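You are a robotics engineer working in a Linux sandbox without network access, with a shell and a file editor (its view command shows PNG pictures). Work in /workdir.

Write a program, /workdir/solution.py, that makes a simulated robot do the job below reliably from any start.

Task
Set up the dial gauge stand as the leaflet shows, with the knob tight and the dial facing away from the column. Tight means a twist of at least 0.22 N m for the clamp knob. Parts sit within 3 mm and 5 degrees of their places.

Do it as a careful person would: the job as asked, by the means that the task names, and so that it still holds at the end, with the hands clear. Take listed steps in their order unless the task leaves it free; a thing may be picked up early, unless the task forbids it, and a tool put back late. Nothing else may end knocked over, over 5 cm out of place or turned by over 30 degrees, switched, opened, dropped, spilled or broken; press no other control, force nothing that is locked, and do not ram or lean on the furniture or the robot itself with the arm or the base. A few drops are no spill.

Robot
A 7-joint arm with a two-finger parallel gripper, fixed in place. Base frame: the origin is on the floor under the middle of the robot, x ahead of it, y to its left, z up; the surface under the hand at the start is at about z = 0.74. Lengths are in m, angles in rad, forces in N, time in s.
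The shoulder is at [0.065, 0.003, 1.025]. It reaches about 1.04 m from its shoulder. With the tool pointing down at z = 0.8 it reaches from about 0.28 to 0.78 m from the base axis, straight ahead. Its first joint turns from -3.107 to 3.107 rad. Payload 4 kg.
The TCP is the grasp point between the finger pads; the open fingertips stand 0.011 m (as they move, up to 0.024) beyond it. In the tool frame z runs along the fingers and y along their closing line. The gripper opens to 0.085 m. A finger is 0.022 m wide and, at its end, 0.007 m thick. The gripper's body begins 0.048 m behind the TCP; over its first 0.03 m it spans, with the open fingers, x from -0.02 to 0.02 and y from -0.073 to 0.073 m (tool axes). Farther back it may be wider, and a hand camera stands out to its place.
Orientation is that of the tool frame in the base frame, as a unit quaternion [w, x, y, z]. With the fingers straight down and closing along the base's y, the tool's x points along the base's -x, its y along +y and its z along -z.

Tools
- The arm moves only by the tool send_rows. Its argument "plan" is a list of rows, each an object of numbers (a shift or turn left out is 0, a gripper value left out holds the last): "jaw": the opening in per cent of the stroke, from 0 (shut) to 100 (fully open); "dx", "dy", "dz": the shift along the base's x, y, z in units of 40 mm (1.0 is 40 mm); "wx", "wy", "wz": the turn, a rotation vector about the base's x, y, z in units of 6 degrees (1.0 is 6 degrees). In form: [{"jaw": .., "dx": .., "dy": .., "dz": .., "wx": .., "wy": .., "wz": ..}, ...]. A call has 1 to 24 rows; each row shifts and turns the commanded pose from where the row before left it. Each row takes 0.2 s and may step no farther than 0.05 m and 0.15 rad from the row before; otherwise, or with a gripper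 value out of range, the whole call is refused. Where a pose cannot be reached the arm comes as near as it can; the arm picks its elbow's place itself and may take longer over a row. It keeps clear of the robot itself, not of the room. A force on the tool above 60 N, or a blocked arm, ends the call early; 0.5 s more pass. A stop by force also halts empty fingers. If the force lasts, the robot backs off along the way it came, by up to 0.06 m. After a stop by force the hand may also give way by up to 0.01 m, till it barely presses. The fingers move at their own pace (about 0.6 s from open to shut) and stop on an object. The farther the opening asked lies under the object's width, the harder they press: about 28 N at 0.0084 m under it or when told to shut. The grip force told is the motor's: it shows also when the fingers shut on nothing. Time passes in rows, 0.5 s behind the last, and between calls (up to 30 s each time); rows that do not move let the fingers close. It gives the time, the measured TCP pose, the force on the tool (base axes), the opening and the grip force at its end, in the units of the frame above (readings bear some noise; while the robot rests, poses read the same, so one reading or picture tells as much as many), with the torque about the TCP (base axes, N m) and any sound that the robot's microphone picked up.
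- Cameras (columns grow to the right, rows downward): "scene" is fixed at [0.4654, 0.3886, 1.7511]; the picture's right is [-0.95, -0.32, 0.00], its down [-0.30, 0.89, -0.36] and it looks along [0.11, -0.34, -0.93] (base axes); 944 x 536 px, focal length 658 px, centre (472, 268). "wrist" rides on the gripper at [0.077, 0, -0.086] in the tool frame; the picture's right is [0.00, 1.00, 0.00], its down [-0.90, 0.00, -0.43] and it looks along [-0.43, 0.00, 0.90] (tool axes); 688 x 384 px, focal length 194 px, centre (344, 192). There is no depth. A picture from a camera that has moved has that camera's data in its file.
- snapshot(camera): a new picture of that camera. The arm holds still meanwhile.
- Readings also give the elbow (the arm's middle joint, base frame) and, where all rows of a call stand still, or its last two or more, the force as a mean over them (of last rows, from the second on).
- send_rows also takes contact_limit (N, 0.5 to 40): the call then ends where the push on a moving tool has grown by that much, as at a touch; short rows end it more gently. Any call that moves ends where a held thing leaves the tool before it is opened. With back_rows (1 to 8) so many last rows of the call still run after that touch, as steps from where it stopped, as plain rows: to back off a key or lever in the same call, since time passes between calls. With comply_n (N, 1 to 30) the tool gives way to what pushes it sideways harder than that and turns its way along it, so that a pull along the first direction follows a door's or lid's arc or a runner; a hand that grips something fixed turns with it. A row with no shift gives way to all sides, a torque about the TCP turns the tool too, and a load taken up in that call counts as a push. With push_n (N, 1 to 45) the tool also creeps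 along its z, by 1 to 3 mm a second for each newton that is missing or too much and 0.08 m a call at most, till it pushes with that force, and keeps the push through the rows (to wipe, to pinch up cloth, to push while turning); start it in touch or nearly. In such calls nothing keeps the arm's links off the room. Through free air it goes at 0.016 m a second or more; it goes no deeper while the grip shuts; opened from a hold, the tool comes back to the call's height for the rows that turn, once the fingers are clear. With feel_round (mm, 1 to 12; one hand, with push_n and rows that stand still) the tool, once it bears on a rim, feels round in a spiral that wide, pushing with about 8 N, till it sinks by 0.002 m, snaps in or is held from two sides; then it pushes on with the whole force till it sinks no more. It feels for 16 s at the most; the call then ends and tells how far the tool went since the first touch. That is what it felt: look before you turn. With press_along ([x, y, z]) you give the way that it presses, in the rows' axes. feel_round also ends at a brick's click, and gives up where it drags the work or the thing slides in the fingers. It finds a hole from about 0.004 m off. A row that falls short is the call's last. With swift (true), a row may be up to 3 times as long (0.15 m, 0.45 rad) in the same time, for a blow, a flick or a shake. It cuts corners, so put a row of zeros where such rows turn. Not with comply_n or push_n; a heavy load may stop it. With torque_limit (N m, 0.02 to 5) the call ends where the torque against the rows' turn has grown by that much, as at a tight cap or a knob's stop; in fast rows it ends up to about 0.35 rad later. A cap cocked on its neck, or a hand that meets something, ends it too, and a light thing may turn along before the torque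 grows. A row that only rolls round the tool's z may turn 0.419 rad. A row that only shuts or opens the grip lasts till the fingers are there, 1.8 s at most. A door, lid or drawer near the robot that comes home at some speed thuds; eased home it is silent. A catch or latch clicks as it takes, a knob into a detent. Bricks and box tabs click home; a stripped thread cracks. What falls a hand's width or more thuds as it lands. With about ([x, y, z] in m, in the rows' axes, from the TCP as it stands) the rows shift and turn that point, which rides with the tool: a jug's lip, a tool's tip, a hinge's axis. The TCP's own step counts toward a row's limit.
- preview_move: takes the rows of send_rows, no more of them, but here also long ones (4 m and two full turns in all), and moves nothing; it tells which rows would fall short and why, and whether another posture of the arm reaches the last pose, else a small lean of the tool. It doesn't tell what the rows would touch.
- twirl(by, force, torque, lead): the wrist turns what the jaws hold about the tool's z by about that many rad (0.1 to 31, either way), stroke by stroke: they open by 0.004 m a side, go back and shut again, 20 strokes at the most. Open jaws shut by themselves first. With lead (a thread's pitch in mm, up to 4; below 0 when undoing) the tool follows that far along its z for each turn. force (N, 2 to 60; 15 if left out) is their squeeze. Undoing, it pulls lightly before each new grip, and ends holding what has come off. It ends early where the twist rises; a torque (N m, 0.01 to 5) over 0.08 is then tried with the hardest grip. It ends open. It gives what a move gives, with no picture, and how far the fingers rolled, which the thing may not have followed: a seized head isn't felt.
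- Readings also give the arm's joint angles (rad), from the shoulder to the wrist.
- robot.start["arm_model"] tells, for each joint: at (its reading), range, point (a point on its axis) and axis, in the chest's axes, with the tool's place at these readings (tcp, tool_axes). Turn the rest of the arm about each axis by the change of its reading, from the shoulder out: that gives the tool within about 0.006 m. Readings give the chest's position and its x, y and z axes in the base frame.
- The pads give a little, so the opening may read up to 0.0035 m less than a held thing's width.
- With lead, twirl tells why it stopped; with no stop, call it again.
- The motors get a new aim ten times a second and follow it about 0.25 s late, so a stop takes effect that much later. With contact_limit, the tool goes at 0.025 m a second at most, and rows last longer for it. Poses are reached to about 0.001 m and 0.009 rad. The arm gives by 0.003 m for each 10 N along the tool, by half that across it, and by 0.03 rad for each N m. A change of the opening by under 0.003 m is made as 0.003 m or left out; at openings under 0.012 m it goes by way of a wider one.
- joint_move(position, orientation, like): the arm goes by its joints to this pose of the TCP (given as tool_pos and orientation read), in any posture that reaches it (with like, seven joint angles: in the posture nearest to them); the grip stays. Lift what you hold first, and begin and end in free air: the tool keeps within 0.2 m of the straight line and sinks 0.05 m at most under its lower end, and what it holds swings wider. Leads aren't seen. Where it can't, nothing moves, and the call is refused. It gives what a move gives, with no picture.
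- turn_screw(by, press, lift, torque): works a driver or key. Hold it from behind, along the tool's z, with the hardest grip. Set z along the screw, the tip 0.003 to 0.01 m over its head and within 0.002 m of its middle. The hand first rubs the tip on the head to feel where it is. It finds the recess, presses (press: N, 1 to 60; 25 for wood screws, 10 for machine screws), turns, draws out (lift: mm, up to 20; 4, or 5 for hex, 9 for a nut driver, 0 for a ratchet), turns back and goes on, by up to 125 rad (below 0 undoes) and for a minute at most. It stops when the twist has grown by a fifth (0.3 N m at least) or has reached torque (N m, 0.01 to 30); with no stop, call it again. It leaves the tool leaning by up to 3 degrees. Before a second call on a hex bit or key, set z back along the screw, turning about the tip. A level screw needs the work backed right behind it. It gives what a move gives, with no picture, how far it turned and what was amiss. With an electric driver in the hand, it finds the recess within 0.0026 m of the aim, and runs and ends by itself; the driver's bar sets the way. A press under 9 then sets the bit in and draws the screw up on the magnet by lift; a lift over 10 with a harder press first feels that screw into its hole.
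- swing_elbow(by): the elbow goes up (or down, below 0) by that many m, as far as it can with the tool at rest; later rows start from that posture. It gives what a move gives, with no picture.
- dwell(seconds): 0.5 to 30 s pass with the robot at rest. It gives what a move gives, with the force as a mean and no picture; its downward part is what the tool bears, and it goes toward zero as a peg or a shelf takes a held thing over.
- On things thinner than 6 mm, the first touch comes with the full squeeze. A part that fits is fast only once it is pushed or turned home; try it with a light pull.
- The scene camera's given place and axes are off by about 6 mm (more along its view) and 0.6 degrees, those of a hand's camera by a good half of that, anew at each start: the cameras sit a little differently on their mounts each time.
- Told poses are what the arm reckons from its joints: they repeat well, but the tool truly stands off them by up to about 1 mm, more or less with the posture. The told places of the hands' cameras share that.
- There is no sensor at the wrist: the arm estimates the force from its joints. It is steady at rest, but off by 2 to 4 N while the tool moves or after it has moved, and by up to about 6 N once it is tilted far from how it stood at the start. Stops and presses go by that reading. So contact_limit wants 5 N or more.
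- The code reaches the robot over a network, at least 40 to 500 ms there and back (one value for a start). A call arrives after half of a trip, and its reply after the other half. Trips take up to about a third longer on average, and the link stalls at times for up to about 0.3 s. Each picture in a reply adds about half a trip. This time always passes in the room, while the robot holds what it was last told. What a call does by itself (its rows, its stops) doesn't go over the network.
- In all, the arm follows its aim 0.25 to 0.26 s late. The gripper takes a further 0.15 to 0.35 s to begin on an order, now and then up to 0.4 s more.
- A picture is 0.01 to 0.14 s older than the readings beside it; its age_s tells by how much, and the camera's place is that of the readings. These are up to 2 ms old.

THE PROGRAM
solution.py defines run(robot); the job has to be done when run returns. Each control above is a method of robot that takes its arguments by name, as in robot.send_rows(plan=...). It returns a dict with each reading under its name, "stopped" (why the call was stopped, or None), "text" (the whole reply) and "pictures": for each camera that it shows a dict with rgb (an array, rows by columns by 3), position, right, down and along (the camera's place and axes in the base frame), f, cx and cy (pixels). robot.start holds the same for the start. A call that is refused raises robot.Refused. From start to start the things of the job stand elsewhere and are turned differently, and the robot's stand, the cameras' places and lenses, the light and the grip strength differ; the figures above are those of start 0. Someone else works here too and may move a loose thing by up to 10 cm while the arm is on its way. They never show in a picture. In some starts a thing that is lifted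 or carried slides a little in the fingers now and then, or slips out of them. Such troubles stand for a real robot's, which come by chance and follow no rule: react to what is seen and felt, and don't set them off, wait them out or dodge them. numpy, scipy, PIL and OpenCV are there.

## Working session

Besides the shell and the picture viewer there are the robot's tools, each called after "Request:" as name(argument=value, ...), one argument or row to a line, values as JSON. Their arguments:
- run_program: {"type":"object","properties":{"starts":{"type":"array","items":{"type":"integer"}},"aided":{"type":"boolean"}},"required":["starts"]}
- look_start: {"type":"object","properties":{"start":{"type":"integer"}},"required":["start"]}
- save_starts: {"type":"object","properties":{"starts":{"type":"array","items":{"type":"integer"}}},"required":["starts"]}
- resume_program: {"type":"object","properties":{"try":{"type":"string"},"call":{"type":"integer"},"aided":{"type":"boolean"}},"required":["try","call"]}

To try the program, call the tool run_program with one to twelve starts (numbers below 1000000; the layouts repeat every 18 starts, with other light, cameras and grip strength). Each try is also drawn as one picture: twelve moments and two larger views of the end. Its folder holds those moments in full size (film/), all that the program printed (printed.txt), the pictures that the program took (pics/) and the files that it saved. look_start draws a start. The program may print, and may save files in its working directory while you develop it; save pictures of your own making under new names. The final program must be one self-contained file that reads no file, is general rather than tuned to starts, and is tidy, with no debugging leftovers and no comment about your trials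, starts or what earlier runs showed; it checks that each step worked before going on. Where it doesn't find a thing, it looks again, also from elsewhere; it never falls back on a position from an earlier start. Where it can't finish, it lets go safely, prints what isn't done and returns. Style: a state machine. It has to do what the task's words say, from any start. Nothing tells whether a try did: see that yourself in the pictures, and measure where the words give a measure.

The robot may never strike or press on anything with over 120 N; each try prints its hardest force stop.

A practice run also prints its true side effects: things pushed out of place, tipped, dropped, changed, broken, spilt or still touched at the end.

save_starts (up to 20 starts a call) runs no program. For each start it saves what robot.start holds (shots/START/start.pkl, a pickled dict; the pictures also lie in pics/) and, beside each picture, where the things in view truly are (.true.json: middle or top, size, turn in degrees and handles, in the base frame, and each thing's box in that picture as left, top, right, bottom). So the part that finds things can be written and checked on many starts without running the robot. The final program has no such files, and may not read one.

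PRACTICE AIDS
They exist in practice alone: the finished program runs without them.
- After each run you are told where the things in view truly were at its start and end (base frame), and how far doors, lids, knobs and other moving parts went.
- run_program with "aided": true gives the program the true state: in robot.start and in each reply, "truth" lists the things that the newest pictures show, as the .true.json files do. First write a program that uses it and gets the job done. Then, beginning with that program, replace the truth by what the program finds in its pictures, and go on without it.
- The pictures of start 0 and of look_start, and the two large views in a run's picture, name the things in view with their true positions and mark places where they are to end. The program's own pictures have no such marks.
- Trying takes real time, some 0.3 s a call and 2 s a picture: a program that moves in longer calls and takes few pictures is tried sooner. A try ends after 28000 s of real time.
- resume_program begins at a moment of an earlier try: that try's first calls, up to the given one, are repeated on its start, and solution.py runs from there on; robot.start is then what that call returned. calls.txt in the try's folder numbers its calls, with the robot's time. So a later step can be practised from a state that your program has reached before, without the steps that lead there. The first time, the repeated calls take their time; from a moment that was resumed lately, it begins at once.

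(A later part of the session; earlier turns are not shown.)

View /workdir/v/m.png

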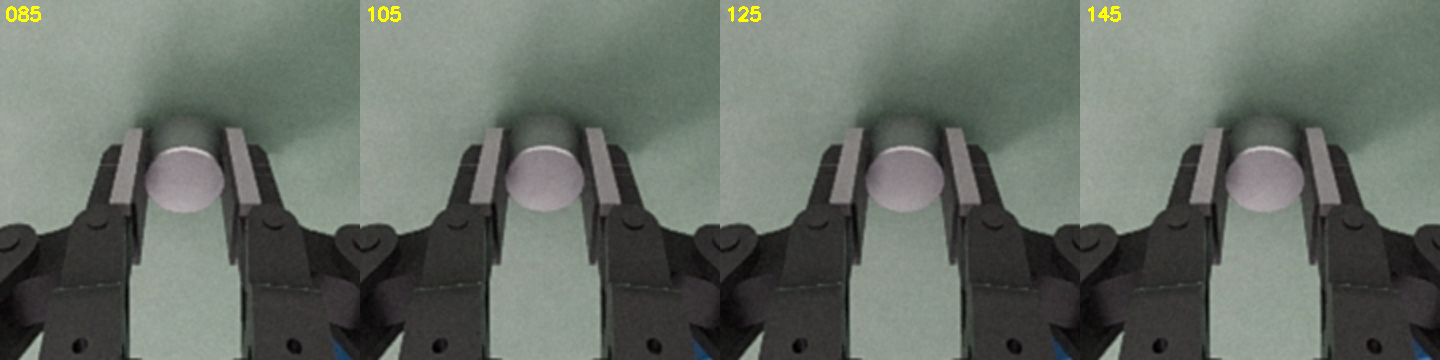

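Request:
run_program(
  starts=[108,109,110,111,112,113],
  aided=false,
)

```text
start 108: the program ran to its end; ended at 573 s after 199 calls; force stops 0; side effects: none; picture: runs/042_start108/film.png
truly, at the start (base frame, m): grooved anvil middle [0.456, 0.227, 0.747], turned -89.0 degrees; setting cylinder middle [0.659, 0.384, 0.75], turned 163.0 degrees; height sleeve middle [0.599, -0.047, 0.766], turned -42.0 degrees; gauge bracket middle [0.666, 0.253, 0.751], turned 171.0 degrees; flanged bush middle [0.663, -0.118, 0.796], turned -59.0 degrees; dial gauge middle [0.793, -0.063, 0.75], turned 180.0 degrees; clamp knob middle [0.503, -0.031, 0.751], turned 143.0 degrees
truly, at the end (base frame, m): grooved anvil middle [0.653, 0.09, 0.787], turned -120.0 degrees; setting cylinder middle [0.653, 0.091, 0.804], turned 134.0 degrees; height sleeve middle [0.713, 0.09, 0.806], turned -42.0 degrees; gauge bracket middle [0.694, 0.09, 0.843], turned -90.0 degrees; flanged bush middle [0.653, 0.09, 0.848], turned -45.0 degrees; dial gauge middle [0.653, 0.09, 0.873], turned -90.0 degrees; clamp knob middle [0.713, 0.09, 0.865], turned 22.0 degrees; granite stand base middle [0.685, 0.09, 0.8], turned -90.0 degrees; gauge rest middle [0.679, -0.144, 0.767], turned -59.0 degrees; gauge stand leaflet middle [0.962, 0.106, 0.873], turned -91.0 degrees
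The stand is set up.

start 109: the program ran to its end; ended at 583 s after 199 calls; force stops 0; side effects: none; picture: runs/042_start109/film.png
truly, at the start (base frame, m): grooved anvil middle [0.588, -0.075, 0.747], turned -8.0 degrees; setting cylinder middle [0.533, 0.081, 0.75], turned -95.0 degrees; height sleeve middle [0.628, 0.214, 0.766], turned 84.0 degrees; gauge bracket middle [0.691, 0.269, 0.751], turned 12.0 degrees; flanged bush middle [0.741, -0.157, 0.796], turned -86.0 degrees; dial gauge middle [0.622, -0.164, 0.75], turned -72.0 degrees; clamp knob middle [0.67, -0.098, 0.751], turned -89.0 degrees; granite stand base middle [0.685, 0.04, 0.8], turned -90.0 degrees; gauge rest middle [0.743, -0.187, 0.767], turned -86.0 degrees; gauge stand leaflet middle [0.919, 0.154, 0.873], turned -79.0 degrees
truly, at the end (base frame, m): grooved anvil middle [0.653, 0.04, 0.787], turned 8.0 degrees; setting cylinder middle [0.653, 0.04, 0.804], turned -110.0 degrees; height sleeve middle [0.713, 0.04, 0.806], turned 69.0 degrees; gauge bracket middle [0.694, 0.04, 0.843], turned -90.0 degrees; flanged bush middle [0.653, 0.041, 0.848], turned -74.0 degrees; dial gauge middle [0.653, 0.041, 0.873], turned -90.0 degrees; clamp knob middle [0.713, 0.04, 0.865], turned 143.0 degrees; granite stand base middle [0.685, 0.04, 0.8], turned -90.0 degrees; gauge stand leaflet middle [0.919, 0.154, 0.873], turned -79.0 degrees; gauge rest middle [0.743, -0.187, 0.767], turned -86.0 degrees
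The stand is set up.

start 110: the program ran to its end; ended at 625 s after 236 calls; force stops 0; side effects: none; picture: runs/042_start110/film.png
truly, at the start (base frame, m): grooved anvil middle [0.679, 0.183, 0.747], turned -27.0 degrees; setting cylinder middle [0.79, 0.156, 0.75], turned 85.0 degrees; height sleeve middle [0.55, -0.008, 0.766], turned -138.0 degrees; gauge bracket middle [0.532, 0.168, 0.751], turned -125.0 degrees; flanged bush middle [0.707, -0.131, 0.796], turned -89.0 degrees; dial gauge middle [0.772, -0.295, 0.75], turned 35.0 degrees; clamp knob middle [0.523, -0.161, 0.751], turned 145.0 degrees; granite stand base middle [0.685, -0.01, 0.8], turned -90.0 degrees; gauge rest middle [0.708, -0.161, 0.767], turned -89.0 degrees
truly, at the end (base frame, m): grooved anvil middle [0.653, -0.01, 0.787], turned -42.0 degrees; setting cylinder middle [0.653, -0.01, 0.804], turned 70.0 degrees; height sleeve middle [0.713, -0.01, 0.806], turned -138.0 degrees; gauge bracket middle [0.694, -0.01, 0.843], turned -90.0 degrees; flanged bush middle [0.653, -0.01, 0.848], turned -75.0 degrees; dial gauge middle [0.653, -0.01, 0.873], turned -90.0 degrees; clamp knob middle [0.713, -0.01, 0.865], turned 41.0 degrees; granite stand base middle [0.685, -0.01, 0.8], turned -90.0 degrees; gauge rest middle [0.708, -0.161, 0.767], turned -89.0 degrees; gauge stand leaflet middle [0.968, 0.018, 0.873], turned -91.0 degrees
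The stand is set up.

start 111: the program ran to its end; ended at 641 s after 232 calls; force stops 0; side effects: none; picture: runs/042_start111/film.png
truly, at the start (base frame, m): grooved anvil middle [0.54, 0.304, 0.747], turned -58.0 degrees; setting cylinder middle [0.675, 0.283, 0.75], turned -139.0 degrees; height sleeve middle [0.635, 0.022, 0.766], turned 23.0 degrees; gauge bracket middle [0.655, 0.427, 0.751], turned 143.0 degrees; flanged bush middle [0.72, -0.079, 0.796], turned -88.0 degrees; dial gauge middle [0.508, -0.099, 0.75], turned -100.0 degrees; clamp knob middle [0.793, -0.021, 0.751], turned -125.0 degrees; granite stand base middle [0.685, 0.14, 0.8], turned -90.0 degrees; gauge rest middle [0.721, -0.109, 0.767], turned -88.0 degrees
truly, at the end (base frame, m): grooved anvil middle [0.653, 0.14, 0.787], turned -88.0 degrees; setting cylinder middle [0.654, 0.141, 0.804], turned -169.0 degrees; height sleeve middle [0.713, 0.141, 0.806], turned 23.0 degrees; gauge bracket middle [0.694, 0.14, 0.843], turned -89.0 degrees; flanged bush middle [0.653, 0.14, 0.848], turned -74.0 degrees; dial gauge middle [0.653, 0.14, 0.873], turned -90.0 degrees; clamp knob middle [0.713, 0.14, 0.865], turned 115.0 degrees; granite stand base middle [0.685, 0.14, 0.8], turned -90.0 degrees; gauge stand leaflet middle [0.941, 0.182, 0.873], turned -88.0 degrees; gauge rest middle [0.721, -0.109, 0.767], turned -88.0 degrees
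The stand is set up.

start 112: the program ran to its end; ended at 674 s after 226 calls; force stops 0; side effects: none; picture: runs/042_start112/film.png
truly, at the start (base frame, m): grooved anvil middle [0.608, 0.263, 0.747], turned -126.0 degrees; setting cylinder middle [0.57, 0.2, 0.75], turned -65.0 degrees; height sleeve middle [0.556, -0.098, 0.766], turned -24.0 degrees; gauge bracket middle [0.744, 0.257, 0.751], turned -41.0 degrees; flanged bush middle [0.755, -0.109, 0.796], turned -79.0 degrees; dial gauge middle [0.581, 0.03, 0.75], turned -15.0 degrees; clamp knob middle [0.8, 0.093, 0.751], turned -147.0 degrees
truly, at the end (base frame, m): grooved anvil middle [0.653, 0.04, 0.787], turned -156.0 degrees; setting cylinder middle [0.653, 0.04, 0.804], turned -80.0 degrees; height sleeve middle [0.713, 0.04, 0.806], turned -10.0 degrees; gauge bracket middle [0.694, 0.04, 0.843], turned -90.0 degrees; flanged bush middle [0.653, 0.04, 0.848], turned -64.0 degrees; dial gauge middle [0.653, 0.04, 0.873], turned -90.0 degrees; clamp knob middle [0.713, 0.04, 0.865], turned 104.0 degrees; granite stand base middle [0.685, 0.04, 0.8], turned -90.0 degrees; gauge rest middle [0.761, -0.138, 0.767], turned -79.0 degrees; gauge stand leaflet middle [0.946, 0.029, 0.873], turned -90.0 degrees
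The stand is set up.

start 113: the program ran to its end; ended at 641 s after 221 calls; force stops 0; side effects: none; picture: runs/042_start113/film.png
truly, at the start (base frame, m): grooved anvil middle [0.701, 0.345, 0.747], turned 94.0 degrees; setting cylinder middle [0.709, 0.285, 0.75], turned 118.0 degrees; height sleeve middle [0.514, 0.098, 0.766], turned -48.0 degrees; gauge bracket middle [0.616, 0.324, 0.751], turned -22.0 degrees; flanged bush middle [0.741, -0.133, 0.796], turned -64.0 degrees; dial gauge middle [0.635, -0.209, 0.75], turned -61.0 degrees; clamp knob middle [0.551, -0.07, 0.751], turned 118.0 degrees; granite stand base middle [0.685, 0.09, 0.8], turned -90.0 degrees
truly, at the end (base frame, m): grooved anvil middle [0.653, 0.09, 0.787], turned 59.0 degrees; setting cylinder middle [0.652, 0.09, 0.804], turned 84.0 degrees; height sleeve middle [0.713, 0.09, 0.806], turned -63.0 degrees; gauge bracket middle [0.694, 0.091, 0.843], turned -90.0 degrees; flanged bush middle [0.653, 0.091, 0.848], turned -46.0 degrees; dial gauge middle [0.653, 0.091, 0.873], turned -90.0 degrees; clamp knob middle [0.713, 0.09, 0.865], turned 20.0 degrees; granite stand base middle [0.685, 0.09, 0.8], turned -90.0 degrees; gauge stand leaflet middle [0.942, 0.047, 0.873], turned -89.0 degrees; gauge rest middle [0.754, -0.16, 0.767], turned -64.0 degrees
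Setback with the setting cylinder: it is not in the fingers.
The stand is set up.
```

```bash
cd /workdir && md5sum solution.py runs/041_start96/solution.py runs/042_start113/solution.py && grep -c Setback runs/04[12]_start*/printed.txt | grep -v ':0'; cat runs/04[12]_start*/printed.txt | sort | uniq -c
```

```text
92bd8d15237800f63097ba4f5bd64139  solution.py
92bd8d15237800f63097ba4f5bd64139  runs/041_start96/solution.py
92bd8d15237800f63097ba4f5bd64139  runs/042_start113/solution.py
runs/041_start104/printed.txt:2
runs/041_start106/printed.txt:4
runs/041_start107/printed.txt:1
runs/041_start96/printed.txt:3
runs/041_start97/printed.txt:2
runs/042_start113/printed.txt:1
      2 Setback with the clamp knob: it is not in the fingers.
      1 Setback with the dial gauge: it is not in the fingers.
      1 Setback with the flanged bush: it is not in the fingers.
      2 Setback with the gauge bracket: it is not in the fingers.
      1 Setback with the grooved anvil: it is not in the fingers.
      1 Setback with the height sleeve: it is not in the fingers.
      5 Setback with the setting cylinder: it is not in the fingers.
     18 The stand is set up.
```

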